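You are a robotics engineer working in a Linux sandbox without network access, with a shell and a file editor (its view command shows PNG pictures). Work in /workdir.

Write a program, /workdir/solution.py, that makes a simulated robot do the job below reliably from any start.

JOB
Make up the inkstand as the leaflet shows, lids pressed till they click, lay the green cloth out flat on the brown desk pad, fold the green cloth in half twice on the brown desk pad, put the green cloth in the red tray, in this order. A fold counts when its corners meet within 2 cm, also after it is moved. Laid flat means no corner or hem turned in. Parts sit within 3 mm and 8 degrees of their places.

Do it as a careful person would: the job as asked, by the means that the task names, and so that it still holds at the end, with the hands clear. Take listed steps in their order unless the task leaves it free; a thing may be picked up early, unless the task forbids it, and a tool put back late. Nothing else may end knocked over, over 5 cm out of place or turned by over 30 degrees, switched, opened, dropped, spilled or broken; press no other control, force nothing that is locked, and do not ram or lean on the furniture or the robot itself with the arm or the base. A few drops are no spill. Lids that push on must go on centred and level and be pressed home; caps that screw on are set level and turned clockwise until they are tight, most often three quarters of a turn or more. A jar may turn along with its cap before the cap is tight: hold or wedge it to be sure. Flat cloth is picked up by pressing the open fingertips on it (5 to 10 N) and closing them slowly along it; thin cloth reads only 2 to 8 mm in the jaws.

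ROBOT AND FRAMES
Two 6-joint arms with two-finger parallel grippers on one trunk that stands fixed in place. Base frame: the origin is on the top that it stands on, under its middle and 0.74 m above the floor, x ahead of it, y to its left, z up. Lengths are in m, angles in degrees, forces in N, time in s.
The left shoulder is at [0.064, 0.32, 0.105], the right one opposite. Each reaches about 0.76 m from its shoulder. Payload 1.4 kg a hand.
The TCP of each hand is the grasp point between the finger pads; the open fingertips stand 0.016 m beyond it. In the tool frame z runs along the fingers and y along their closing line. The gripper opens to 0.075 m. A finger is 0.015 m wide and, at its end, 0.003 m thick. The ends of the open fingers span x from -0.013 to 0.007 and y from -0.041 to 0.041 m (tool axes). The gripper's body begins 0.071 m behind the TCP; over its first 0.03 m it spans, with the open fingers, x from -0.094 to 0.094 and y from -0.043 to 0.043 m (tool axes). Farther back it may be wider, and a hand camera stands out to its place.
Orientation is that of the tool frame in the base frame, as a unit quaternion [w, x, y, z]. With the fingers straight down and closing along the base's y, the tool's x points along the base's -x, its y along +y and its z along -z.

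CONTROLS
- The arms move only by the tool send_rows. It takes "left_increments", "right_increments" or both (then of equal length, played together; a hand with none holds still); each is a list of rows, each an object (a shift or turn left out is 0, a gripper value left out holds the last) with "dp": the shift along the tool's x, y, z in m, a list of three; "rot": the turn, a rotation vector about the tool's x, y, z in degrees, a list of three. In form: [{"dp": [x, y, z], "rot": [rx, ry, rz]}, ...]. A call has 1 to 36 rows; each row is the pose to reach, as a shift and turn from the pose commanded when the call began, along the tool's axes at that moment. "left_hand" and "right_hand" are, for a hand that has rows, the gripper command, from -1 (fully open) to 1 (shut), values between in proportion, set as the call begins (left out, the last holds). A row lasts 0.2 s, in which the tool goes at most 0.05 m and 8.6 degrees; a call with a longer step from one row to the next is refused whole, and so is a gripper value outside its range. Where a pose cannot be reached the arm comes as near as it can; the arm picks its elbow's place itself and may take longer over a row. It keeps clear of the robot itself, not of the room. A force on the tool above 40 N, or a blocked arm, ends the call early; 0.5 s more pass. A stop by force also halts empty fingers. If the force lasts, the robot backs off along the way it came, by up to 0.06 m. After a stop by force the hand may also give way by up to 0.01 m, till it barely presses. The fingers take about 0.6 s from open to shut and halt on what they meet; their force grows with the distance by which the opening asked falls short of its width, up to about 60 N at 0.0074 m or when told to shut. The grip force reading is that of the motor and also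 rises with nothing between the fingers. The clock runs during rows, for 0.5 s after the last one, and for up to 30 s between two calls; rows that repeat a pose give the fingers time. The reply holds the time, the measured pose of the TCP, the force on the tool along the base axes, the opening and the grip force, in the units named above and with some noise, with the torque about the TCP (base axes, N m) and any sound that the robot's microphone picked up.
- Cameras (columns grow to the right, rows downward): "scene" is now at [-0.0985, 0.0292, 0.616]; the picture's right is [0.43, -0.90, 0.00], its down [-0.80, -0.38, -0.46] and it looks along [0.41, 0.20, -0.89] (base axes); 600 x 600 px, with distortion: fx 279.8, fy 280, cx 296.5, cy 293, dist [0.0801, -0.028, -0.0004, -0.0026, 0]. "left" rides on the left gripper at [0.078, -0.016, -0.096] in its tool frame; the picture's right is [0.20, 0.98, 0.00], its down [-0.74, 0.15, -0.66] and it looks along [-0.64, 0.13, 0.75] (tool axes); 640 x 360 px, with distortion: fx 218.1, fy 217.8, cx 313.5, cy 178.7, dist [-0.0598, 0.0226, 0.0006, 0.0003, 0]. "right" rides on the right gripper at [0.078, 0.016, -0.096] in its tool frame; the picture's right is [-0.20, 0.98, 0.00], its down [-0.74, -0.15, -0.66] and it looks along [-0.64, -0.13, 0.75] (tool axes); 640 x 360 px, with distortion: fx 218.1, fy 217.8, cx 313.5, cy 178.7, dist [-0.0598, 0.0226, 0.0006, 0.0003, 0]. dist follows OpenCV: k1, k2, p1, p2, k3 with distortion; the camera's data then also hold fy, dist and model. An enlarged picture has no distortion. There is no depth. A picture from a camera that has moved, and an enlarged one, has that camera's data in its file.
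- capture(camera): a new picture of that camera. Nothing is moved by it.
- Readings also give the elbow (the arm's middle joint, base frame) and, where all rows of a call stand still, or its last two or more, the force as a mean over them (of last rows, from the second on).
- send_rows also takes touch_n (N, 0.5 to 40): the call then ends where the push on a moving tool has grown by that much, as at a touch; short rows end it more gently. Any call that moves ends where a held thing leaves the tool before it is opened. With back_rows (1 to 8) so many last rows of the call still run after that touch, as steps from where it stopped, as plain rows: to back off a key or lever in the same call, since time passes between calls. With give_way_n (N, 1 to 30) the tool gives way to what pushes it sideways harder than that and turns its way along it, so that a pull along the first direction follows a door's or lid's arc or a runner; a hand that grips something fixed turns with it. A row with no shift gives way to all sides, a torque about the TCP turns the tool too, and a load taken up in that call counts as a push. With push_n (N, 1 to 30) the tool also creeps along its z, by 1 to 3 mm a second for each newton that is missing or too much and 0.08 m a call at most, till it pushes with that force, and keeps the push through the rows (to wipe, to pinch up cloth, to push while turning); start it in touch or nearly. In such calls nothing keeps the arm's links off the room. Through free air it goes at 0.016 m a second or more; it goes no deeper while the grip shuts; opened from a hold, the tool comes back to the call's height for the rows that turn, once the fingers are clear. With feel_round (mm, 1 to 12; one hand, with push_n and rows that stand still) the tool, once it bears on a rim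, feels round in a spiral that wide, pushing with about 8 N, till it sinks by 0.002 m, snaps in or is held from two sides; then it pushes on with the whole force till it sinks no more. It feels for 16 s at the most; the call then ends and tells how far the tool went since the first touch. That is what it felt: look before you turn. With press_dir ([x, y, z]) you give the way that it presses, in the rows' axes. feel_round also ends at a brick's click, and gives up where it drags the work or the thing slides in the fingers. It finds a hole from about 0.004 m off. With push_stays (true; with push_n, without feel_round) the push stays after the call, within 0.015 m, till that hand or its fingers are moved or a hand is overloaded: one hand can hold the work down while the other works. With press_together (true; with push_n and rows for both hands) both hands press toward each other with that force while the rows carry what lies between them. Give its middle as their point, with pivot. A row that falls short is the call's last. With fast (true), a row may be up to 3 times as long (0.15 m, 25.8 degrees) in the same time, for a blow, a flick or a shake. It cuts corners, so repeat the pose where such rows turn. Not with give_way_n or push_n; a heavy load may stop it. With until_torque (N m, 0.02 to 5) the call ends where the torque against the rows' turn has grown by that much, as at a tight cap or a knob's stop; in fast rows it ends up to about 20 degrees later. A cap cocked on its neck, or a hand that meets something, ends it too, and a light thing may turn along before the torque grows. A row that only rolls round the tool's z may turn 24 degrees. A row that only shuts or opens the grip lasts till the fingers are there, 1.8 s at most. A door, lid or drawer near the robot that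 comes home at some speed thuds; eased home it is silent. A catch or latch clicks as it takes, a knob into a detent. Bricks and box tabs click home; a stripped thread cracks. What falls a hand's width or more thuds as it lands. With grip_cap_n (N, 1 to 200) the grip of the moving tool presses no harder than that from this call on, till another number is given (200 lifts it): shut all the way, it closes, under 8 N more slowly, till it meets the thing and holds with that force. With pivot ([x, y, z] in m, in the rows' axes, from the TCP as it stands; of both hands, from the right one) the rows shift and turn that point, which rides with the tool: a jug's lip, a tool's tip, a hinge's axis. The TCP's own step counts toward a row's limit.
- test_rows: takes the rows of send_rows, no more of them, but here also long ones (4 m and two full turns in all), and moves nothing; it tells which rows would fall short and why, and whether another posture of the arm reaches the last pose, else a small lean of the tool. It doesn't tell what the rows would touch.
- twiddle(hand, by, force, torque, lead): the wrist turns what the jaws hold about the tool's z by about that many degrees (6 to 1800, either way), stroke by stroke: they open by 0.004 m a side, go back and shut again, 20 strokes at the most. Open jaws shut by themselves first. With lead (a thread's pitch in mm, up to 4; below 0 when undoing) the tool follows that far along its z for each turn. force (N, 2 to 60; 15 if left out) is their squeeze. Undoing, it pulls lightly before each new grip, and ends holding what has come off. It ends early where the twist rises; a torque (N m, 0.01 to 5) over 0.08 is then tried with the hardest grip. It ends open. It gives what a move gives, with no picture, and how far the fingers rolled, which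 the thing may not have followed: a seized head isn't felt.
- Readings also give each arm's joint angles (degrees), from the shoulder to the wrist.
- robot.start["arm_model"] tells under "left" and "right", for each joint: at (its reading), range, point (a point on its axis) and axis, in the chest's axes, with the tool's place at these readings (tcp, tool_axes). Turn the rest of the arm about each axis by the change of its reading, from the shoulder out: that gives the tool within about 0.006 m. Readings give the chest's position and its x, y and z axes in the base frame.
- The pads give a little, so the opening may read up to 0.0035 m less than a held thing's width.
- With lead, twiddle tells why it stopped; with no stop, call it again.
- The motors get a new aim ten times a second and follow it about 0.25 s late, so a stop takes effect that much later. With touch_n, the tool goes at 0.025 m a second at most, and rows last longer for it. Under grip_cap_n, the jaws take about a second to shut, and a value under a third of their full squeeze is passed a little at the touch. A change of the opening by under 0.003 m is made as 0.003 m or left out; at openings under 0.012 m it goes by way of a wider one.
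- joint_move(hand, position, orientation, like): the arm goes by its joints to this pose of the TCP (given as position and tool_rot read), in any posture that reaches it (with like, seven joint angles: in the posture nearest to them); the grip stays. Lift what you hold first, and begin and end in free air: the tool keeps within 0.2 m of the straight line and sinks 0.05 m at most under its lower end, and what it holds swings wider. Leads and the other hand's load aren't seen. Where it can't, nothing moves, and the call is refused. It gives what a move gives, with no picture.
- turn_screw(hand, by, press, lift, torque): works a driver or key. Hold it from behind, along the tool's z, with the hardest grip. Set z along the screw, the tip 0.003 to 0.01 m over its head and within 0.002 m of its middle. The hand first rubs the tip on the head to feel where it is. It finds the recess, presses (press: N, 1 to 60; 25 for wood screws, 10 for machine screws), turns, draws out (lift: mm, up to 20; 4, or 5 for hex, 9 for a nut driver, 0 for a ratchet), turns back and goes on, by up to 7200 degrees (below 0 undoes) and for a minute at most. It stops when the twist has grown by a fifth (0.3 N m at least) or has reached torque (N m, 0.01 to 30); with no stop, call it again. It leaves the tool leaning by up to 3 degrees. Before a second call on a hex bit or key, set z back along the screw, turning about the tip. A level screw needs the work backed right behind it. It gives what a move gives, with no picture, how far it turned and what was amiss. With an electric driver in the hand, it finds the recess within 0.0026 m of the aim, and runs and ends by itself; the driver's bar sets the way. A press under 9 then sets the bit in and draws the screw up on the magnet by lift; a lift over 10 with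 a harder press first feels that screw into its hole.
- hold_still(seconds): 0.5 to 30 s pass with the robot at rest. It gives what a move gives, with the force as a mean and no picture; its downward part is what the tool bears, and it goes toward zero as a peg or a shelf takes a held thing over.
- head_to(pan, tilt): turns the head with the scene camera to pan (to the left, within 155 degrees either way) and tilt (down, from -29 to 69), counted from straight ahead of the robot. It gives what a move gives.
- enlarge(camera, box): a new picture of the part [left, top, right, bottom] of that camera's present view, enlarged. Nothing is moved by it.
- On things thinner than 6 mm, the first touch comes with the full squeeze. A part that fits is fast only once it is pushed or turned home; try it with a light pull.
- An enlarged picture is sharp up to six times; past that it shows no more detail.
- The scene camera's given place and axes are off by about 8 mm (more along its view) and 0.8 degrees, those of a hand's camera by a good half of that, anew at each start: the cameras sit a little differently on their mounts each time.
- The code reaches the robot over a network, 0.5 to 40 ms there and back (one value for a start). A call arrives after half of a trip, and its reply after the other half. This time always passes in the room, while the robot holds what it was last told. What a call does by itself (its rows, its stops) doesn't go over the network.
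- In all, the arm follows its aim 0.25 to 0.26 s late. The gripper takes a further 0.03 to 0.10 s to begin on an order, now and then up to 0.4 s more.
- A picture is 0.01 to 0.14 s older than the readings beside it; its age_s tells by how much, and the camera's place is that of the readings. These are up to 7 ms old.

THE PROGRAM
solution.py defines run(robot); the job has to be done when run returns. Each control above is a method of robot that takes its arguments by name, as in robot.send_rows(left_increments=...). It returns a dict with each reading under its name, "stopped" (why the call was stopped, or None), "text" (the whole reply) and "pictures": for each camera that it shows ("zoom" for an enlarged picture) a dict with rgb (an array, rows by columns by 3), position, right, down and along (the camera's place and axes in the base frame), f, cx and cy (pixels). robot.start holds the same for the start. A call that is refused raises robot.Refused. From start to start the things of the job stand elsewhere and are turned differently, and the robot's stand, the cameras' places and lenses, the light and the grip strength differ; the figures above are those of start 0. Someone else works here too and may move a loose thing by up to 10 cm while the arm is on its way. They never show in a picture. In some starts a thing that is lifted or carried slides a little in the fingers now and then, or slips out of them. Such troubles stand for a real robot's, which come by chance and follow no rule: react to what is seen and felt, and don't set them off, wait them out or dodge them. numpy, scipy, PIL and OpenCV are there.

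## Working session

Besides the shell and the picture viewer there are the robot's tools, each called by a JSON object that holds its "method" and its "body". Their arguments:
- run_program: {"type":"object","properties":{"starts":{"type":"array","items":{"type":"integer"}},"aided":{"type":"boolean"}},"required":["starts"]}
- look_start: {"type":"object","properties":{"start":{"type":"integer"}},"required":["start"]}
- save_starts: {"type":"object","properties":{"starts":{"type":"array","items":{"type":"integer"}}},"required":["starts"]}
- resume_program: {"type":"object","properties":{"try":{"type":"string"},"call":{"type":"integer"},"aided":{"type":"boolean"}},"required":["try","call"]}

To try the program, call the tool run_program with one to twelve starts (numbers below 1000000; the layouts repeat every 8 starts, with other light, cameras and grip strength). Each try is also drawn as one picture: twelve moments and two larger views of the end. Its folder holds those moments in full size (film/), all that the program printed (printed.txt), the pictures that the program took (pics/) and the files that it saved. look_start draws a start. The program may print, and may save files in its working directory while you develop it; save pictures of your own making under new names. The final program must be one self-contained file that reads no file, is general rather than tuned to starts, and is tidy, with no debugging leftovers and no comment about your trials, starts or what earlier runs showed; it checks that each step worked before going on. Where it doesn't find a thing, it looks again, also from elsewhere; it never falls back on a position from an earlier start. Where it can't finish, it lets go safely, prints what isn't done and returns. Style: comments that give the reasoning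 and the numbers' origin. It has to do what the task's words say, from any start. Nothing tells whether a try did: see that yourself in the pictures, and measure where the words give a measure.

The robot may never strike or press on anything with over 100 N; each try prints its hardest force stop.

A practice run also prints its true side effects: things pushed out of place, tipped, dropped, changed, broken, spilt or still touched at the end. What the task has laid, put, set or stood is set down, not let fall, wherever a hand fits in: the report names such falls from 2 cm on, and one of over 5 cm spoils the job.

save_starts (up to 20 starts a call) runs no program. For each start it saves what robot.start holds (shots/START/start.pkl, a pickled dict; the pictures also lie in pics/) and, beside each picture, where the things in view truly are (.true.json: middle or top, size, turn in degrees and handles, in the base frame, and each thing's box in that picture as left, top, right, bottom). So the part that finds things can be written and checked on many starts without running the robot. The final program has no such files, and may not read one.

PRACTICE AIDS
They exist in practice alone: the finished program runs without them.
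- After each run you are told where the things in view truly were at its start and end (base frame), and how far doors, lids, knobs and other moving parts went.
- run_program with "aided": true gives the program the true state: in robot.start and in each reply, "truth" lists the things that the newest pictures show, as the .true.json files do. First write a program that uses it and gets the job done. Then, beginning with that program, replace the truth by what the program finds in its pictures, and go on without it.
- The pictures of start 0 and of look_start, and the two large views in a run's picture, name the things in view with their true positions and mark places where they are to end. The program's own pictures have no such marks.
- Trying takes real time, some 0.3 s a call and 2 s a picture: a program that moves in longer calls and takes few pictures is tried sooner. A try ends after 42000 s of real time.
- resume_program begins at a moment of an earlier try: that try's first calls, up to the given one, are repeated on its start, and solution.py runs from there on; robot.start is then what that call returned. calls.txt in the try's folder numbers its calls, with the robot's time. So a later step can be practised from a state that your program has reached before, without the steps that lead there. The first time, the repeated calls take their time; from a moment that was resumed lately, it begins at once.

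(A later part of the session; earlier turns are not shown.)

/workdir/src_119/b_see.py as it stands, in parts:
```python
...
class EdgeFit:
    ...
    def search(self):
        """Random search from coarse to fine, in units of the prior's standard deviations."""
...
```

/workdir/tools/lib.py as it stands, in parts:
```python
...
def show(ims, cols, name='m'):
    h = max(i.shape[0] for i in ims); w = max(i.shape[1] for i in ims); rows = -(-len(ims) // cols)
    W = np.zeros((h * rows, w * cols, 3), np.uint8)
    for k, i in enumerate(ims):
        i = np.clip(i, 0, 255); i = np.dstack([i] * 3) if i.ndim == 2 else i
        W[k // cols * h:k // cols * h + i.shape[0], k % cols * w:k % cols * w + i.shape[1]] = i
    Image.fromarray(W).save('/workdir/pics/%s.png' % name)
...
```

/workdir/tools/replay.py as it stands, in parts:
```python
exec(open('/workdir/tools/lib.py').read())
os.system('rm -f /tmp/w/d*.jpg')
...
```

View /workdir/pics/m.png

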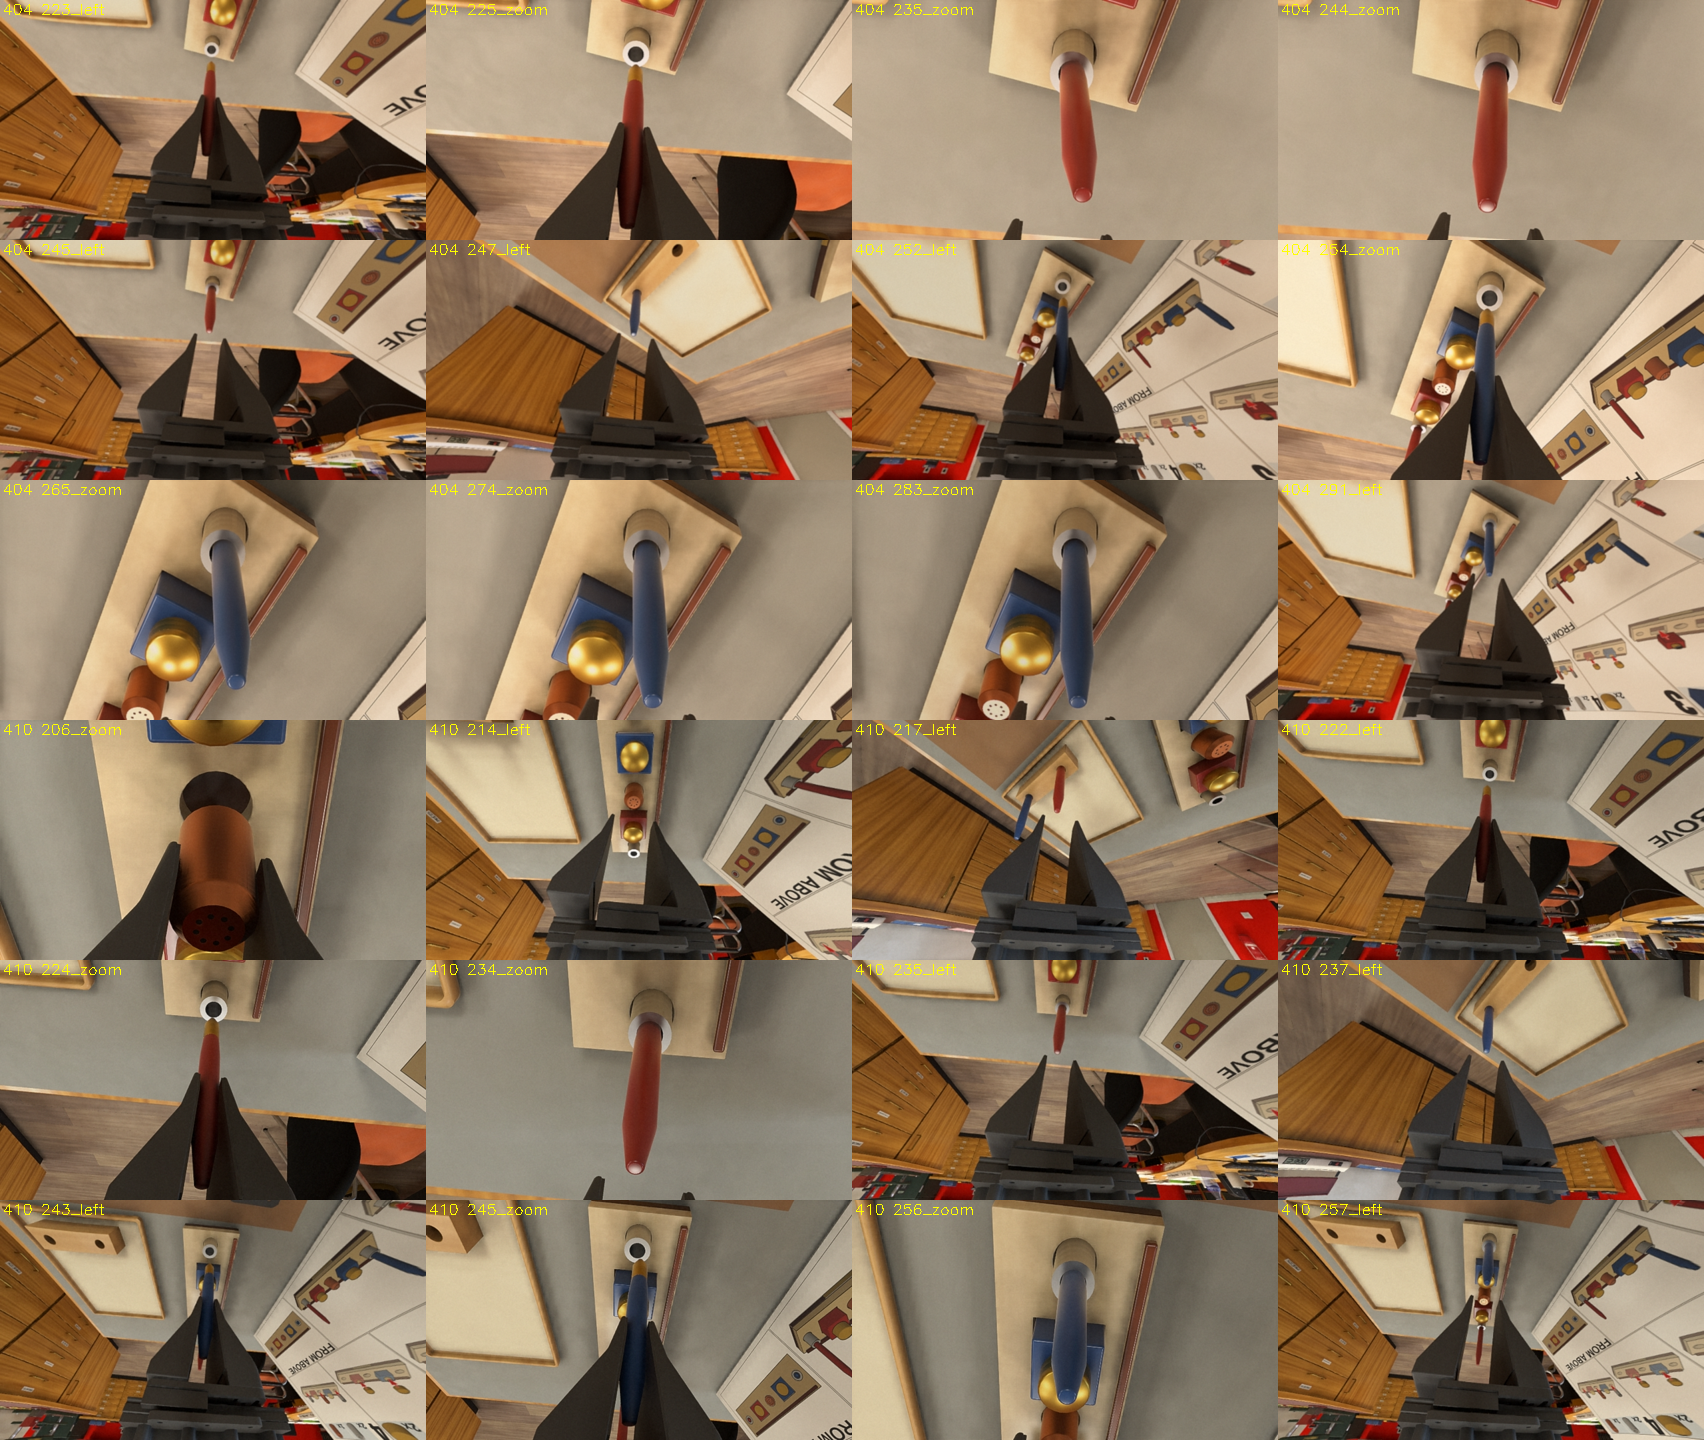

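```bash
cd /workdir && cat /tmp/c.txt; python3 - <<'E'
import glob,re,ast,numpy as np
R=[]
for f in sorted(glob.glob('/workdir/runs/10[1-9]_start*/log.txt')+glob.glob('/workdir/runs/11[78]_start*/log.txt')):
    lead=None;C=[]
    for l in open(f):
        if '] lead' in l: lead=float(l.split()[3])
        if 'CLOTH' in l and '[[' in l: C.append((np.array(ast.literal_eval(re.search(r'\[\[.*?\]\]',l).group())),l))
        if 'SPREAD fold2' in l and lead and len(C)>5:
            held,dr,h=C[-5][0],C[-4][0],C[-3][0]; low=np.argsort(dr[:,2])[:2]
            R.append((round(lead*1000),round(held[low,0].mean()*1000),f.split('/')[-2],'spread',l.split()[4],'top',l.split()[-1],'dragged to',round(dr[low,0].mean()*1000),'then',round((h-dr)[low,0].mean()*1000),'open',C[-3][1].split()[-3]))
for r in sorted(R): print(*r)
E
```

```text
200 ok [10 20.] near 295 [-0 329
201 ok [12 27.] near 297 [3 85
203 ok [ 9 13.] near 296 91
204 ok [ 9 18.] near 291 18
207 BAD [15 4.] near 295 [6 64
207 BAD [16 16.] near 297 [ 1277
207 ok [15 9.] near 295 [5 34
208 ok [12 18.] near 289 [2 0
209 ok [15 13.] near 296 [-1 3
210 ok [ 6 11.] near 290 1
211 ok [ 9 11.] near 289 0
9 150 107_start75 spread 6 top 0.021 dragged to 243 then -1 open 0.25
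9 150 107_start80 spread 25 top 0.026 dragged to 241 then 5 open 0.28
10 152 107_start83 spread 16 top 0.026 dragged to 242 then 0 open 0.28
10 154 107_start75 spread 8 top 0.014 dragged to 243 then -5 open 0.28
10 154 107_start79 spread 11 top 0.024 dragged to 244 then -1 open 0.26
10 160 101_start64 spread 17 top 0.014 dragged to 255 then -1 open 0.28
11 148 118_start207 spread 9 top 0.016 dragged to 240 then -1 open 0.27
11 154 101_start68 spread 12 top 0.021 dragged to 250 then -3 open 0.29
11 158 107_start72 spread 15 top 0.016 dragged to 246 then -1 open 0.28
12 146 101_start66 spread 10 top 0.02 dragged to 243 then 0 open 0.29
12 149 117_start206 spread 12 top 0.015 dragged to 244 then 0 open 0.28
12 150 107_start78 spread 8 top 0.02 dragged to 244 then 0 open 0.28
12 151 107_start77 spread 16 top 0.02 dragged to 249 then 0 open 0.27
12 152 107_start78 spread 5 top 0.017 dragged to 245 then 1 open 0.27
12 152 118_start206 spread 11 top 0.018 dragged to 244 then 0 open 0.28
13 150 107_start81 spread 19 top 0.022 dragged to 248 then 0 open 0.28
13 154 101_start71 spread 7 top 0.017 dragged to 250 then 0 open 0.28
13 154 107_start79 spread 14 top 0.022 dragged to 252 then 1 open 0.25
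13 154 107_start80 spread 39 top 0.021 dragged to 248 then 0 open 0.27
14 148 107_start73 spread 6 top 0.015 dragged to 244 then 2 open 0.26
14 150 101_start62 spread 5 top 0.021 dragged to 245 then 0 open 0.29
14 151 101_start63 spread 13 top 0.021 dragged to 248 then 1 open 0.29
14 152 101_start65 spread 24 top 0.023 dragged to 244 then 1 open 0.29
14 152 101_start70 spread 9 top 0.015 dragged to 246 then 1 open 0.29
14 152 107_start83 spread 16 top 0.021 dragged to 244 then 0 open 0.28
14 154 107_start77 spread 28 top 0.018 dragged to 249 then 2 open 0.26
14 156 107_start73 spread 10 top 0.015 dragged to 246 then -2 open 0.27
14 160 101_start55 spread 17 top 0.023 dragged to 255 then 0 open 0.27
15 148 101_start60 spread 31 top 0.026 dragged to 243 then 0 open 0.29
15 148 118_start300 spread 18 top 0.018 dragged to 245 then 3 open 0.27
15 155 107_start74 spread 10 top 0.014 dragged to 250 then 1 open 0.26
15 156 107_start80 spread 31 top 0.016 dragged to 250 then 0 open 0.29
16 156 118_start202 spread 10 top 0.024 dragged to 252 then 0 open 0.26
16 160 107_start82 spread 14 top 0.015 dragged to 252 then -2 open 0.28
```

```bash
cd /workdir && cat > /tmp/f2.py <<'E'
exec(open('/workdir/tools/lib.py').read())
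ims=[]
for s,n in [(401,1044),(402,733),(405,582),(408,825),(411,532),(411,786),(400,518),(401,1433),(404,539),(410,561)]:
    col=[]
    for d in (14,8):
        im=np.array(Image.open('/workdir/runs/119_start%d/pics/%03d_zoom.png'%(s,n-d)).convert('RGB').resize((330,330),Image.LANCZOS)); cv2.putText(im,'%d %d'%(s,n-d),(2,14),0,0.5,(255,255,0),1); col.append(im[:280])
    ims.append(np.vstack(col))
show(ims,5)
E
python3 /tmp/f2.py
```

```text
(no output)
```

View /workdir/pics/m.png

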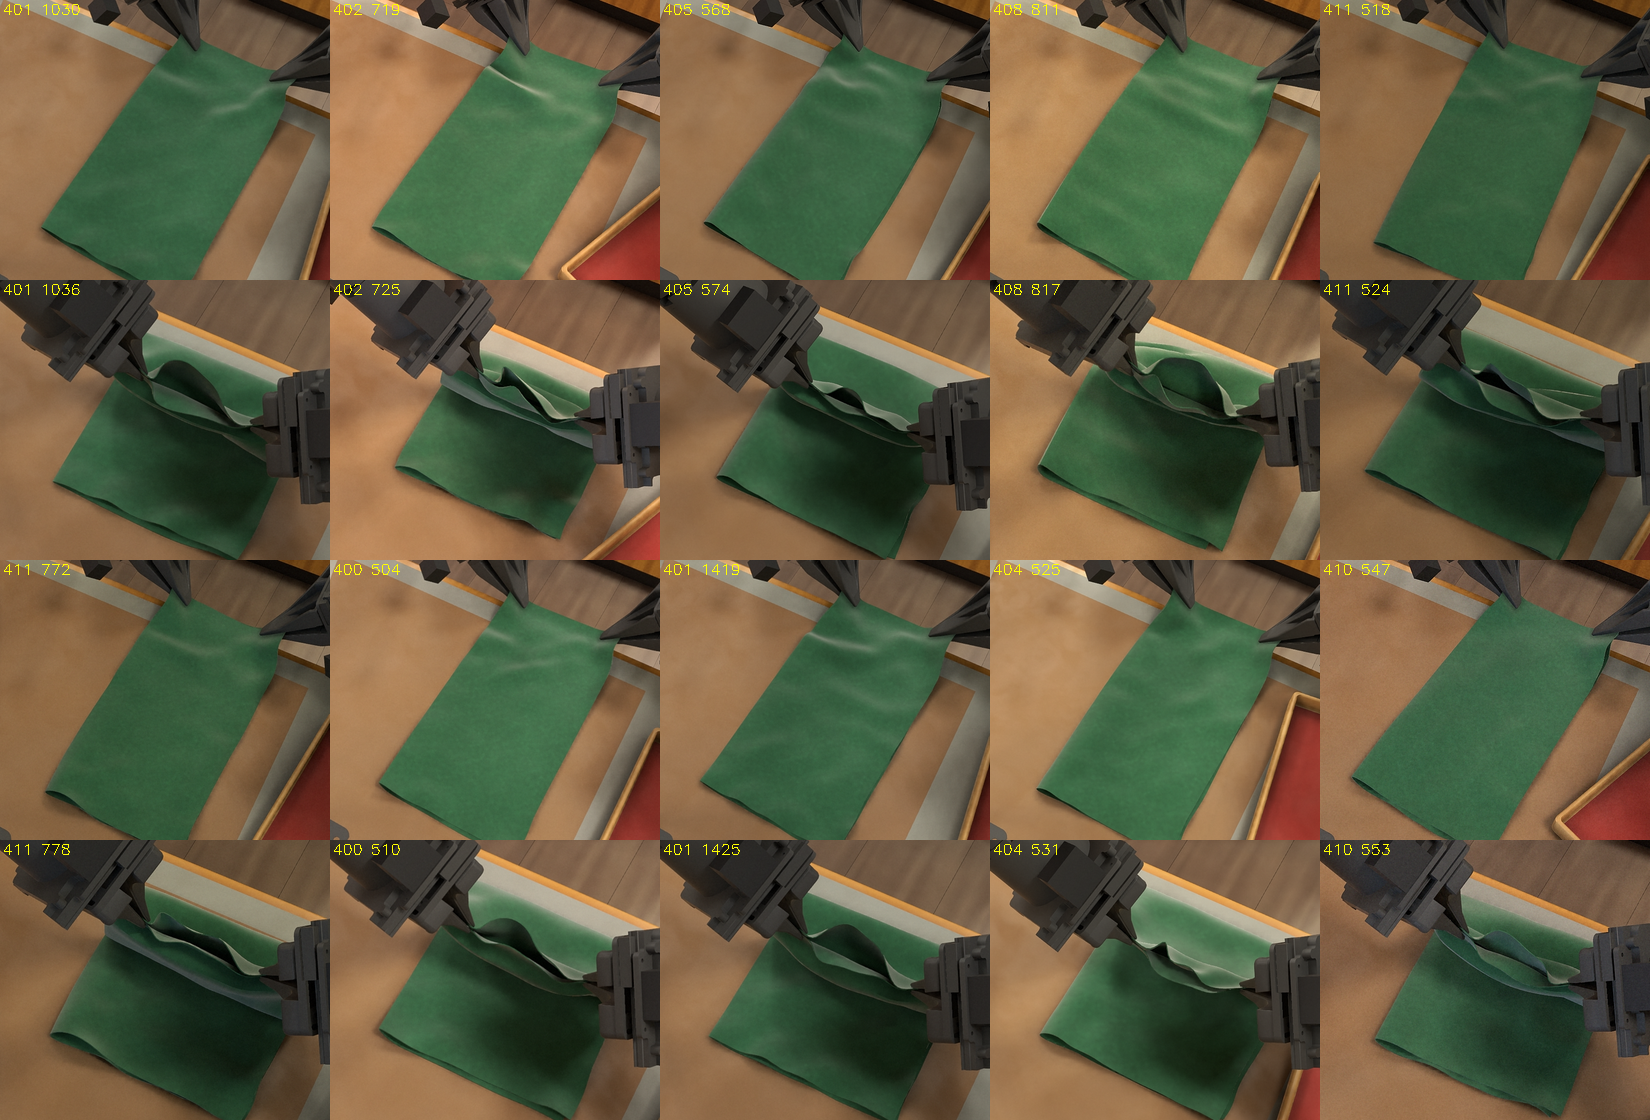

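```bash
cd /workdir; ls src; grep -n "overlap\|misses" src/*.py; cat src/p_fold.py
```

```text
a_geo.py
b_see.py
c_rig.py
d_cal.py
dbg.py
exp.py
exp_cal.txt
exp_cloth.txt
exp_drape.txt
exp_drop.txt
exp_f2.txt
exp_fall.txt
exp_flat.txt
exp_flip.txt
exp_fold2.txt
exp_ink.txt
exp_kink.txt
exp_kink0.txt
exp_knot.txt
exp_loop.txt
exp_mix.txt
exp_pen.txt
exp_probe.txt
exp_release.txt
exp_roll.txt
exp_scoop.txt
exp_sfold.txt
exp_soft.txt
exp_trial.txt
exp_wipe.txt
f_ink.py
g_ink.py
m_cloth.py
n_cloth.py
old_n_cloth.txt
old_x_tmp.txt
p_fold.py
src/c_rig.py:256:        self.pad_colour, self.brink, self.rehearsing, self.time, self.misses = None, None, False, 0.0, 0
src/n_cloth.py:223:def overlap(rig):
src/n_cloth.py:225:    return 0.003 * np.clip(rig.misses - 1, 0, 3)
src/n_cloth.py:245:                          (-0.002 - overlap(rig), under, 0.004)]]
src/n_cloth.py:251:    rig.misses += not all(map(holds, sides))
src/p_fold.py:44:            x, pulls = rig.brink + (0.012 if pulls else jut) + overlap(rig), pulls + 1


# ------------------------------------------- spreading, folding and stowing

HALF = CLOTH_SIDE / 2
PATIENCE = 4200  # s; the job takes a quarter of that if nothing has to be done over


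def inspect(rig):
    step_aside(rig)
    return PATCH(rig, 'p')


def lane(rig):
    """The y along which the spread cloth keeps clear of the things on either side of the pad."""
    return rig.model['pad'][1] - 0.015


def pad_front(rig):
    return rig.model['pad'][0] + PAD_SIDE / 2


def take_far_edge(rig, width, y, jut):
    """Slide the cloth until its far edge juts over the desk's, and scoop up both ends of that edge.

    Cloth follows a pull but not a push, so no end is moved back. An overhang droops and then cannot
    be measured, so the last pull starts from a place seen, and is nearly straight.
    Returns the distance of the hands, and how far the cloth reaches out beside the right and the left one.
    """
    patch = inspect(rig)
    ends, pulls = patch.far_edge(width), 0
    if ends is None:
        raise Trouble('the cloth shows no straight edge')
    for first in (True, False, False, False, False):
        LOG('ends', ends.ravel())
        jutting = ends[:, 0] > rig.brink + (0.002 if pulls < 2 else -0.004)
        if jutting.all():
            break
        way = heading(ends[1] - ends[0])
        spots = ends + np.outer([1, -1], toward(way)) * 0.022 + 0.05 * toward(way + 90)
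        if first and abs(way - 90) > 8:
            x = max(rig.brink - 0.025, ends[:, 0].max())
        else:
            x, pulls = rig.brink + (0.012 if pulls else jut) + overlap(rig), pulls + 1
        ends[jutting, 0] = x
        slide(rig, dict(zip(rig.arms, spots)), ends.mean(0), [x, y if first else ends[:, 1].mean()],
              90 - heading(ends[1] - ends[0]))
        patch = inspect(rig)
        ends = patch.far_corners()
    else:
        raise Trouble('the cloth does not slide')
    across = CLOTH_PLAN.xy[patch.mask & (np.abs(CLOTH_PLAN.xy[..., 0] - rig.brink + 0.008) < 0.003), 1]
    scoop(rig, {rig.right: across.min(), rig.left: across.max()})
    right, left = rig.right.spot, rig.left.spot
    return length(left - right), (right[1] - across.min(), across.max() - left[1])


def lead_of_edge(rig, span):
    """How far the scooped edge reaches out beyond the fingers."""
    middle = (rig.left.spot + rig.right.spot) / 2
    rim = PATCH(rig, 'held', z=middle[2]).rim - middle[:2]
    return np.clip(np.mean([rim[np.abs(rim[:, 1] - k * (span / 2 - 0.02)) < 0.008, 0].max() for k in (1, -1)]), 0, 0.03)


def draw_in(rig, patch):
    """Pull cloth that hangs over the desk's edge back onto the pad; if it is spread, by its near side."""
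    ends = patch.quadrangle()[[1, 0]]
    way = heading(ends[1] - ends[0])
    near = pad_front(rig) + 0.004 - CLOTH_SIDE
    if patch.area > 0.6 * CLOTH_SIDE ** 2 and ends[:, 0].max() > near + 0.008:
        spots = ends + np.outer([0.025, -0.04], toward(way)) + 0.06 * toward(way - 90)
        spots = dict(zip(rig.arms, [patch.within(spot, 0.015) for spot in spots]))
        return slide(rig, spots, ends.mean(0), [near, lane(rig)], 90 - way)
    spots = [patch.within([rig.brink - 0.16, patch.middle[1] + side], 0.015) for side in (-0.11, 0.11)]
    room_for_both = spots[1][1] - spots[0][1] > 0.13
    spots = dict(zip(rig.arms, spots)) if room_for_both else {rig.right: patch.within(np.mean(spots, 0), 0.015)}
    slide(rig, spots, patch.middle, [patch.middle[0] - 0.07, lane(rig) - 0.02], 0)


def hanging_yaw(yaw):
    """The nearest yaw that both wrists can keep while the cloth hangs between them."""
    return np.clip(yaw, -30, 50)


def tauten(rig, place):
    """Lift the cloth and draw the hands apart until it pulls, or as far as a hem reaches; returns their distance.

    The pull is lost in the joints' friction, but the soft arms then trail by more than their usual 1.5 mm.
    """
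    left, right = rig.left, rig.right
    least = np.clip(length(left.spot - right.spot) - 0.01, 0.085, 0.24)
    turned = wrap(heading(left.spot - right.spot) - 90)
    carry(rig, {arm: [[*arm.spot[:2], 0.12, arm.yaw],
                      [*(place + [0, -MIRROR[arm.side] * least / 2, 0]), hanging_yaw(arm.yaw - turned)]]
                for arm in rig.arms}); f0 = []
    for span in np.arange(least + 0.005, CLOTH_SIDE - 0.02, 0.01):
        carry_between(rig, [(*place, span, 0)])
        check_hold(rig.arms)
        lag = sum(MIRROR[arm.side] * (arm.read[0] - arm.aim[0])[1] for arm in rig.arms); f0.append(round(lag * 1000, 1))
        if lag > 0.004:
            break
    if not rig.rehearsing: LOG('   tauten %.3f -> %.3f' % (least, span), f0)
    return max(least, span - 0.012)


def stances_on_hem(rig, patch, tried, turn):
    """Stances for the two hands on the ends of the likeliest hem, the farther one first.

    A hem that is turned from y by about this angle is preferred, and so is one that was not tried before.
    """
    stances, options = functools.lru_cache(None)(stances_on), []
    for doubt, i, j in patch.hems():
        if sum(option[0] < doubt for option in options) >= 12:
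            break
        if patch.area > HEAP:  # what was held last lies near, and may be twisted
            doubt += np.interp(patch.rim[[i, j], 0], [rig.brink - 0.25, rig.brink - 0.19], [1, 0]).sum()
        for one, other, flipped in (((i, 1), (j, -1), 0), ((j, -1), (i, 1), 0.5)):
            turned = wrap(heading(patch.rim[one[0]] - patch.rim[other[0]]) - 90)
            if abs(turned) > 110:
                continue
            for left, right in itertools.product(stances(rig.left, patch, *one), stances(rig.right, patch, *other)):
                again = sum(max(length(left.spot - a), length(right.spot - b)) < 0.025 for a, b in tried)
                twist = max(abs(each.yaw - turned - hanging_yaw(each.yaw - turned)) for each in (left, right))
                options.append((doubt + flipped + 2 * again + (left.cost + right.cost) / 2 + (twist / 70) ** 2
                                + ((abs(turned) - turn) / (40 if turn or patch.area < HEAP else 100)) ** 2
                                + (max(0, 1 - left.shut.apart(right.shut)) / 2) ** 2
                                + (max(0, 0.12 - length(left.ridge - right.ridge)) / 0.035) ** 2, left, right))
    for c, left, right in sorted(options, key=lambda option: option[0])[:12]:
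        tried.append((left.spot, right.spot))
        both = (left, right) if left.spot[0] > right.spot[0] + 0.1 else (right, left)
        LOG('option', left.spot.round(3), right.spot.round(3), '%.1f %.1f %.1f = %.1f' % (left.cost, right.cost, left.shut.apart(right.shut), c))
        if rig.can_do(lambda: pull_open(rig, *both)):
            return both
    raise Trouble('the hands cannot get at the cloth')


def make_room(rig, first, second):
    """Lean the hand that has pinched away from where the other will, and draw it back no more than it must."""
    nearest = min(second.open, second.shut, key=first.shut.apart)
    for back in np.arange(0, 0.1, 0.015):
        move = at(back * unit(first.ridge - second.ridge), back / 3)
        with contextlib.suppress(Trouble):
            wish = (first.arm.spot + move, down(first.yaw, first.pitch))
            if length(compromise({first.arm: wish}, beside=nearest)[0]) < 45:
                break
    else:
        raise Trouble('the hands are in each other\'s way')
    shift(rig, {first.arm: move}, beside=nearest)


def pull_open(rig, first, second):
    """Pinch both ends of a hem, hang the cloth over the desk's edge and drag it in, which smooths its far half."""
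    pinch(first)
    make_room(rig, first, second)
    pinch(second)
    y = lane(rig) - 0.015
    span = tauten(rig, np.array([rig.brink - 0.06, y, 0.32]))
    way = [(0.035, 0.28), (0.04, 0.12), (-0.04, 0.04), (-0.20, 0.04), (-0.24, 0.08), (-0.285, 0.02)]
    carry_between(rig, [(rig.brink + x, y, z, span, 0) for x, z in way])
    let_go(rig, rig.arms)


def iron(rig, y, span):
    """Lift the scooped cloth, let its free hem down beyond the desk's edge, and begin to drag it in.

    The face that lay up then rubs on the desk, which opens what was turned over onto it.
    """
    way = [(0, 0.05), (-0.03, 0.20), (0.012, 0.31), (0.04, 0.295), (0.03, 0.25)]
    carry_between(rig, [(rig.brink + x, y, z, span, 0) for x, z in way])
    carry_between(rig, [(pad_front(rig) - 0.068, y, 0.25, span, 0)], step=0.015)


def hang_out(rig, width):
    """Lift the cloth by its far corners until the near ones fall open, and lay it down outward.

    The hem must trail as it lands, or it tucks under; so the cloth is laid too far out, to be drawn in next.
    """
    y, near, far = lane(rig), FOOT['left'][0] + 0.14, rig.brink + 0.05  # no nearer can the left hand be held that high
    span, _ = take_far_edge(rig, width, y, 0.016)
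    iron(rig, y, span)
    carry_between(rig, [(near + 0.03, y, 0.26, span, 0), (near, y, 0.325, span, 0)], step=0.015)
    rig.robot.hold_still(seconds=1.5); SEE(rig, 'hang', HB - [0.15, 0, 0])
    way = [(near, 0.295), (near + 0.08, 0.262), (far - 0.025, 0.045), (far, 0.008)]
    carry_between(rig, [(x, y, z, span, 0) for x, z in way], step=0.015)
    check_hold(rig.arms)
    slip_out(rig, rig.arms)


def is_oblong(patch, along_x, along_y, slack):
    """Whether the outline, as far as it is in view, has four straight sides of these lengths and sharp corners."""
    q = patch.quadrangle()
    seen = patch.in_plain_view(q)
    off = (length(q - np.roll(q, -1, 0)) - [along_y, along_x] * 2) * np.where(seen & np.roll(seen, -1), 1, 0.6)
    blunt = patch.bluntness()[seen].max()
    ragged = patch.off_sides(q).min(0)[patch.in_plain_view(patch.rim)].max()
    LOG('oblong off', (off * 1000).round(), 'blunt', (patch.bluntness() * 1000).round(), 'ragged %.0f' % (ragged * 1000), 'skew %.1f' % wrap(heading(q[0] + q[3] - q[1] - q[2]) - heading(q[2] + q[3] - q[0] - q[1]) - 90), q.mean(0))
    return max(np.ptp(off) / 1.7, abs(off.mean()), blunt, ragged) < slack


def layers_meet(patch):
    """Whether the layers lie neatly at the near right corner: no edge or hump shows more than 12 mm inside."""
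    near = length(CLOTH_PLAN.xy - patch.near_corners()[0]) < 0.06
    LOG('layers', (patch.creased & near & (patch.depth > 0.012)).sum(), 'pleat', (patch.creased & (patch.depth > 0.02)).sum())
    return (patch.creased & near & (patch.depth > 0.012)).sum() < 120  # cells; an edge is three wide


def is_pleated(patch, span):
    """Whether a crease of this length shows. It would open as the cloth is carried, or keep a corner tucked under."""
    return (patch.creased & (patch.depth > 0.02)).sum() > 3 * span / CLOTH_PLAN.cell


def spread_out(rig):
    """Work on the cloth, whatever its state, until it lies flat on the pad.

    There the left shoulder hides one corner, so that one is judged before the cloth is drawn in.
    """
    tried, hung, blunt, unstroked = [], 0, np.inf, []
    for slack in np.r_[[0.01] * 16, np.linspace(0.01, 0.018, 34)]:  # wavy hems stray by up to 8 mm
        if rig.time > PATIENCE:
            break
        earlier, blunt = blunt, np.inf
        try:
            patch = inspect(rig); MARK(rig, 'spread%d' % _calls[0])
            width, corner, ears = 0, np.inf, []
            if patch.area > 0.6 * CLOTH_SIDE ** 2:
                edge, q, short = patch.far_edge(CLOTH_SIDE, 0.08), patch.quadrangle(), patch.bluntness()
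                width, corner = 0 if edge is None else length(edge[1] - edge[0]), min(earlier, short[0])
                ears = [k for k in unstroked if slack < short[k] < 0.03 and patch.in_plain_view(q)[k]
                        and q[k, 0] < rig.brink - 0.01 and length(q[k] - q[k ^ 1]) > CLOTH_SIDE - 0.02]
            flat = corner < slack and is_oblong(patch, CLOTH_SIDE, CLOTH_SIDE, slack); LOG('corner %.3f width %.3f' % (corner, width))
            if flat and patch.far_corners()[:, 0].mean() < pad_front(rig) + 0.015:
                return
            if patch.middle[1] < rig.model['pad'][1] - PAD_SIDE / 2 + 0.03:
                fetch_back(rig, patch)
            elif ears:
                unstroked.remove(ears[0])
                stroke_corner(rig, q[ears[0]], heading(patch.middle - q[ears[0]]), short[ears[0]])
                blunt = corner
            elif flat or (patch.rim[:, 0] > rig.brink - 0.003).sum() * STRIDE > (0.06 if width else 0.02):
                draw_in(rig, patch)
                blunt = corner
            elif width and hung < (2 if width > CLOTH_SIDE - 0.008 else 1):
                hung, unstroked = hung + 1, [0, 1, 2, 3]
                hang_out(rig, width)
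            elif patch.area < HEAP and patch.middle[0] < rig.brink - 0.2:  # too near for the left hand
                slide(rig, {rig.right: patch.middle}, patch.middle, [rig.brink - 0.14, lane(rig) - 0.02], 0)
            else:
                # A strip that is turned in along one side stays so until the cloth is hung by a side.
                turned, hung, unstroked = 90 if hung and width < CLOTH_SIDE - 0.008 else 0, 0, [2, 3]
                both = stances_on_hem(rig, patch, tried, turned); SHOWP(patch, 'q', [s.spot for s in both])
                pull_open(rig, *both)
        except MISHAPS as trouble:
            LOG('TROUBLE', trouble, WHERE(trouble))
            put_down(rig)
    raise Trouble('the cloth does not come to lie flat')


def fetch_back(rig, patch):
    """Lift the cloth from where it lies beside the pad, as in the tray, and lower it onto the pad."""
    outer = patch.within(patch.middle, 0.6 * patch.depth.max())
    pinch(min((Stance(rig.right, outer - GATHER / 2 * toward(way), way, pitch, 0, 0)
               for way in (0, 90) for pitch in range(-16, 50, 8)), key=lambda each: each.cost))
    shift(rig, {rig.right: 0.27 * UP}, 0.025)
    put_down(rig)


def fold_once(rig):
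    """Fold the flat cloth in half.

    Hung over the desk's edge and dragged in, its free half comes to lie smooth; the held edge is then
    brought out again to where the free one is seen, so the fingers let go just as they took hold.
    """
    y = lane(rig)
    span, beside = take_far_edge(rig, CLOTH_SIDE, y, 0.016)
    lead = lead_of_edge(rig, span); LOG('lead', lead, span, beside)
    iron(rig, y, span)
    carry_between(rig, [(pad_front(rig) - back, y, z, span, 0) for back, z in [(0.145, 0.16), (0.125, 0.055)]], step=0.015)
    check_hold(rig.arms)
    ends = PATCH(rig, 'half').far_edge(CLOTH_SIDE - 0.015)
    LOG('half', None if ends is None else ends.ravel())
    if ends is None:
        raise Trouble('the lower half does not lie smooth')
    turned = heading(ends[1] - ends[0]) - 90
    ends[0] = ends[1] - max(length(ends[1] - ends[0]), CLOTH_SIDE - 0.004) * toward(turned + 90)  # a finger may hide this end
    aside = (beside[0] - beside[1]) / 2
    carry_between(rig, [(*placed([-0.045 - lead, aside, 0.026], [*ends.mean(0), turned]), span + 0.003, turned)], step=0.01)
    ends = PATCH(rig, 'again').onto_far_edge(ends); LOG('again', ends.ravel())  # the lower half creeps along with the upper
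    turned = heading(ends[1] - ends[0]) - 90
    way = [(0, 0.026), (0.007, 0.008)]  # the held edge recedes by 4 mm as it falls, and the lower creeps on by 3
    carry_between(rig, [(*placed([x - lead, aside, z], [*ends.mean(0), turned]), span + 0.003, turned)
                        for x, z in way], step=0.01)
    rig.look(); CLOTH('down')
    slip_out(rig, rig.arms)
    patch = inspect(rig)
    if not is_oblong(patch, HALF, CLOTH_SIDE, 0.015):
        raise Trouble('the corners of the first fold do not meet')
    return patch


def turn_round(rig, patch, reach, angle, goal):
    """Give the folded cloth a quarter turn, the hands pressing on two spots that lie at reach from its middle."""
    q = patch.quadrangle()
    middle, turned = q.mean(0), heading(q[0] + q[3] - q[1] - q[2]) - 90
    spots = placed(at(np.outer([-1, 1], reach), 0), [*middle, turned])[:, :2]
    slide(rig, dict(zip(rig.arms, spots)), middle, goal, angle - turned)


def fold_again(rig):
    """Fold the doubled cloth, whose open side is on the right, by turning its far half over onto the near one.

    Its layers would shift if it hung free, so the near half stays down; it is only dragged out to where
    the left hand can reach it.
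    """
    patch = inspect(rig)
    if not layers_meet(patch) or is_pleated(patch, 0.03):
        raise Trouble('the corners of the first fold do not meet')
    y = lane(rig) - 0.075
    span, beside = take_far_edge(rig, HALF, y, 0.02)
    lead = lead_of_edge(rig, span); LOG('lead', lead, span, beside)
    span += 0.005  # a slack edge curls, which stiffens the cloth behind it into a pleat
    carry_between(rig, [(rig.brink + 0.01, y, 0.05, span, 0, 0), (rig.brink + 0.04, y, 0.11, span, 0, 0.35)], step=0.012)
    x, y = Patch(rig).near_corners().mean(0); CLOTH('dragged')
    arch = [(0.19, 0.105, 0.48), (0.14, 0.09, 0.6), (0.085, 0.055, 0.8)]  # on this way the fold only ever rolls inward
    carry_between(rig, [(x + out, y, z, span, 0, flip) for out, z, flip in arch], step=0.012)
    check_hold(rig.arms)
    ends = PATCH(rig, 'half').near_corners(); LOG('near', ends.ravel())
    turned = heading(ends[1] - ends[0]) - 90 - 3  # the left hand leans, so its end lands 7 mm farther on
    goal = placed([lead + 0.002, beside[0] + span / 2 - 0.004, 0], [*ends[0], turned])[:2]
    arch = [(0.025, 0.025, 0.95), (0, 0.009, 1)]
    carry_between(rig, [(*(goal + out * toward(turned)), z, span, turned, flip) for out, z, flip in arch], step=0.012)
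    rig.look(); CLOTH('down')
    slip_out(rig, rig.arms, 0.01)  # over the first fold, which is rounded and up to 18 mm high
    patch = inspect(rig); SPREAD('fold2')
    if not (layers_meet(patch) and is_oblong(patch, HALF, HALF, 0.014)) or is_pleated(patch, HALF + 0.01):
        raise Trouble('the corners of the second fold do not meet')
    return patch


def stow(rig):
    """Carry the folded cloth to the tray by an open side, so that its corners stay clamped together."""
    y = lane(rig) - 0.05
    span, _ = take_far_edge(rig, HALF, y, 0.024)
    carry_between(rig, [(rig.brink - 0.04, y, 0.19, span, 0)])
    tray = find_tray(rig)
    for _ in range(3):  # the tray may have been moved meanwhile
        carry_between(rig, [(*placed([-0.085, 0, 0.19], tray), span, tray[2])])
        before, tray = tray, find_tray(rig); SAVE('tray', rig.look().rgb)
        if length(tray[:2] - before[:2]) < 0.02:
            break
    way = [(-0.085, 0.155), (-0.025, 0.12), (0.055, 0.035), (0.08, 0.016)]
    carry_between(rig, [(*placed([x, 0, z], before), span, before[2]) for x, z in way], step=0.015)
    check_hold(rig.arms)
    slip_out(rig, rig.arms)
    step_aside(rig)
    patch = PATCH(rig, 'end', z=0.012); SPREAD('end')
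    inside = np.abs((patch.rim - before[:2]) @ rot('z', before[2])[:2, :2]).max() < 0.125
    if not (is_oblong(patch, HALF, HALF, 0.025) and inside):
        raise Trouble('the cloth does not lie folded in the tray')


# ---------------------------------------------------------------- the job

def do_job(rig, steps):
    """Do the steps in their order, and keep in steps those that are still to do."""
    calibrate(rig); LOG('pad', rig.model['pad']); MARK(rig, 'cal')
    Inkstand(rig).make_up()
    cloth_steps = steps[1:]
    rig.brink = find_brink(rig); LOG('pad', rig.model['pad'], rig.brink); MARK(rig, 'ink')
    for tries_left in range(7, -1, -1):
        try:
            steps[:] = cloth_steps
            find_tray(rig)
            spread_out(rig); MARK(rig, 'flat%d' % tries_left)
            steps.pop(0)
            turn_round(rig, fold_once(rig), [0, 0.11], -90, [rig.brink - 0.19, lane(rig) - 0.03]); MARK(rig, 'turned%d' % tries_left)
            turn_round(rig, fold_again(rig), [0.044, 0.044], 90, [rig.brink - 0.13, lane(rig) - 0.04]); MARK(rig, 'square%d' % tries_left)
            steps.pop(0)
            stow(rig)
            steps.pop(0)
            return
        except MISHAPS as trouble:
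            LOG('TROUBLE', trouble, WHERE(trouble))
            if not tries_left or rig.time > PATIENCE:
                raise
            put_down(rig)


def main(robot):
    rig = Rig(Spy(robot))
    steps = ['make up the inkstand', 'lay the cloth out flat', 'fold the cloth twice', 'put the cloth in the tray']
    try:
        do_job(rig, steps)
    except MISHAPS as trouble:
        print('Not done: %s (%s).' % (', '.join(steps), trouble))
        put_down(rig) if rig.brink else withdraw(rig, rig.arms)
```

```bash
cd /workdir; grep -n "def straighten" -A75 src/g_ink.py; cat tools/ed.py
```

```text
433:    def straighten(self, pen):
434-        """A pen stands upright in its socket or leans on the rim by 3 to 5 degrees, its middle up to 4 mm aside."""
435-        for _ in range(3):
436-            seat = self.seat(pen, pen.home)
437-            view = self.close_view(placed(lathe((12, -6), (10, 122)), seat), 6)
438-            socket = self.fit_host(pen, view, grown(silhouette(view, placed(pen.body, seat)), 6).astype(np.float32))
439-            foot = placed([0, 0, pen.home - HOLE_FLOOR], socket.x)
440-            hidden = np.maximum(self.behind_hand(view), silhouette(view, placed(pen.host.body, socket.x)))
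441-            fit = pen.fit(view, hidden, np.zeros(6), [0.0002, 0.0002, 1, 0.0002, 2.5, 2.5], (foot, np.eye(3)))
442-            LOG('LEAN', pen.colour, '%.1f share %.2f %.2f' % (length(fit.x[4:]), socket.share, fit.share), (np.degrees(pose_of(fit.x)[1][:, 2] @ rot('z', self.yaw)))[:2].round(1), TRUE(pen, True))
443-            if length(fit.x[4:]) < 1.7 or min(socket.share, fit.share) < 0.45:
444-                return
445-            with contextlib.suppress(Trouble):
446-                self.seize(pen, fit.x + np.r_[foot[:2], 0, foot[2], 0, 0], self.yaw)
447-                self.steer(pen, [foot + 0.002 * UP, foot + 0.001 * UP, foot])
448-            self.release(pen)
449-
450-    def sits(self, part, where):
451-        """Whether the part is seen standing here: then half of its outline or more is found, else under 0.3."""
452-        view = self.arm.look()
453-        fit = part.fit(view, self.arm.fingers_in(view), where, [0.0012, 0.0012, 1, 0.003, 1.5, 1.5])
454-        if fit.share < 0.5: DEBUG_FIT('after', fit)
455-        LOG('placed', part.name, 'share %.2f z %.4f' % (fit.share, fit.x[3]), fit.x[4:].round(), TRUE(part, True))
456-        return fit.share > 0.38
457-
458-    def dropped_in(self, part):
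459-        """Whether the part has slipped out of the fingers over its seat, and into it."""
460-        if self.arm.width > part.width / 2 or self.base is None or length((self.foot() - self.seat(part, 0)[:3])[:2]) > 0.03:
461-            return False
462-        self.release(part)
463-        return self.sits(part, self.seat(part, part.home))
464-
465-    def place(self, part):
466-        """Seat the carried part. A lid that has not clicked, or a part that stands askew, is taken up again."""
467-        for _ in range(3):
468-            try:
469-                self.come_over(part)
470-                self.rig.clicked = False
471-                self.insert(part)
472-            except Trouble:
473-                if not self.dropped_in(part):
474-                    raise
475-                self.grasp(part, self.seat(part, part.home), self.yaw)
476-                continue
477-            where = np.r_[self.foot()[:2], self.base[2], part.home, 0, 0]
478-            if part.kind == 'lid':
479-                self.click(part)
480-                part.seated = self.rig.clicked
481-            else:
482-                self.release(part)
483-                if part.kind == 'pen':
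484-                    self.straighten(part)
485-                part.seated = self.sits(part, where)
486-            if part.seated:
487-                return self.note_base(self.base)
488-            self.grasp(part, where, self.yaw)
489-        raise Trouble('the %s does not sit right' % part.name)
490-
491-    def back_off(self, part):
492-        """After a mishap, stand a part that is still held where it came from, and take the hand up."""
493-        arm = self.arm
494-        if self.carried and arm.width > part.width / 2:
495-            if self.foot()[2] < 0.07:
496-                self.rise()
497-            self.lower(*self.origin)
498-        if arm.tips[2] < 0.09:
499-            self.release(part)
500-        self.carried, arm.load = None, arm.load[:0]
501-
502-    def study_base(self):
503-        """Refine the arm's model where it matters most, from views (along, z, yaw, pitch) of the base's holes."""
504-        arm, model = self.arm, self.rig.model
505-        views = [(0.0, 0.09, -60, 0), (0.02, 0.08, 0, 0), (-0.01, 0.10, 50, 0), (0.08, 0.09, 0, 12)]
506-        for name in ('base', 'base again', 'base once more'):
507-            self.survey()
508-            model.add(name, self.base[:3], [0.005, 0.005, 1.5])
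def sub(f,a,b,new):
    f='/workdir/src/'+f; s=open(f).read(); i=s.index(a); j=s.index(b,i+1) if b else len(s); open(f,'w').write(s[:i]+new+s[j:])
def rep(f,a,b):
    f='/workdir/src/'+f; s=open(f).read(); assert s.count(a)==1,(s.count(a),a); open(f,'w').write(s.replace(a,b))
```

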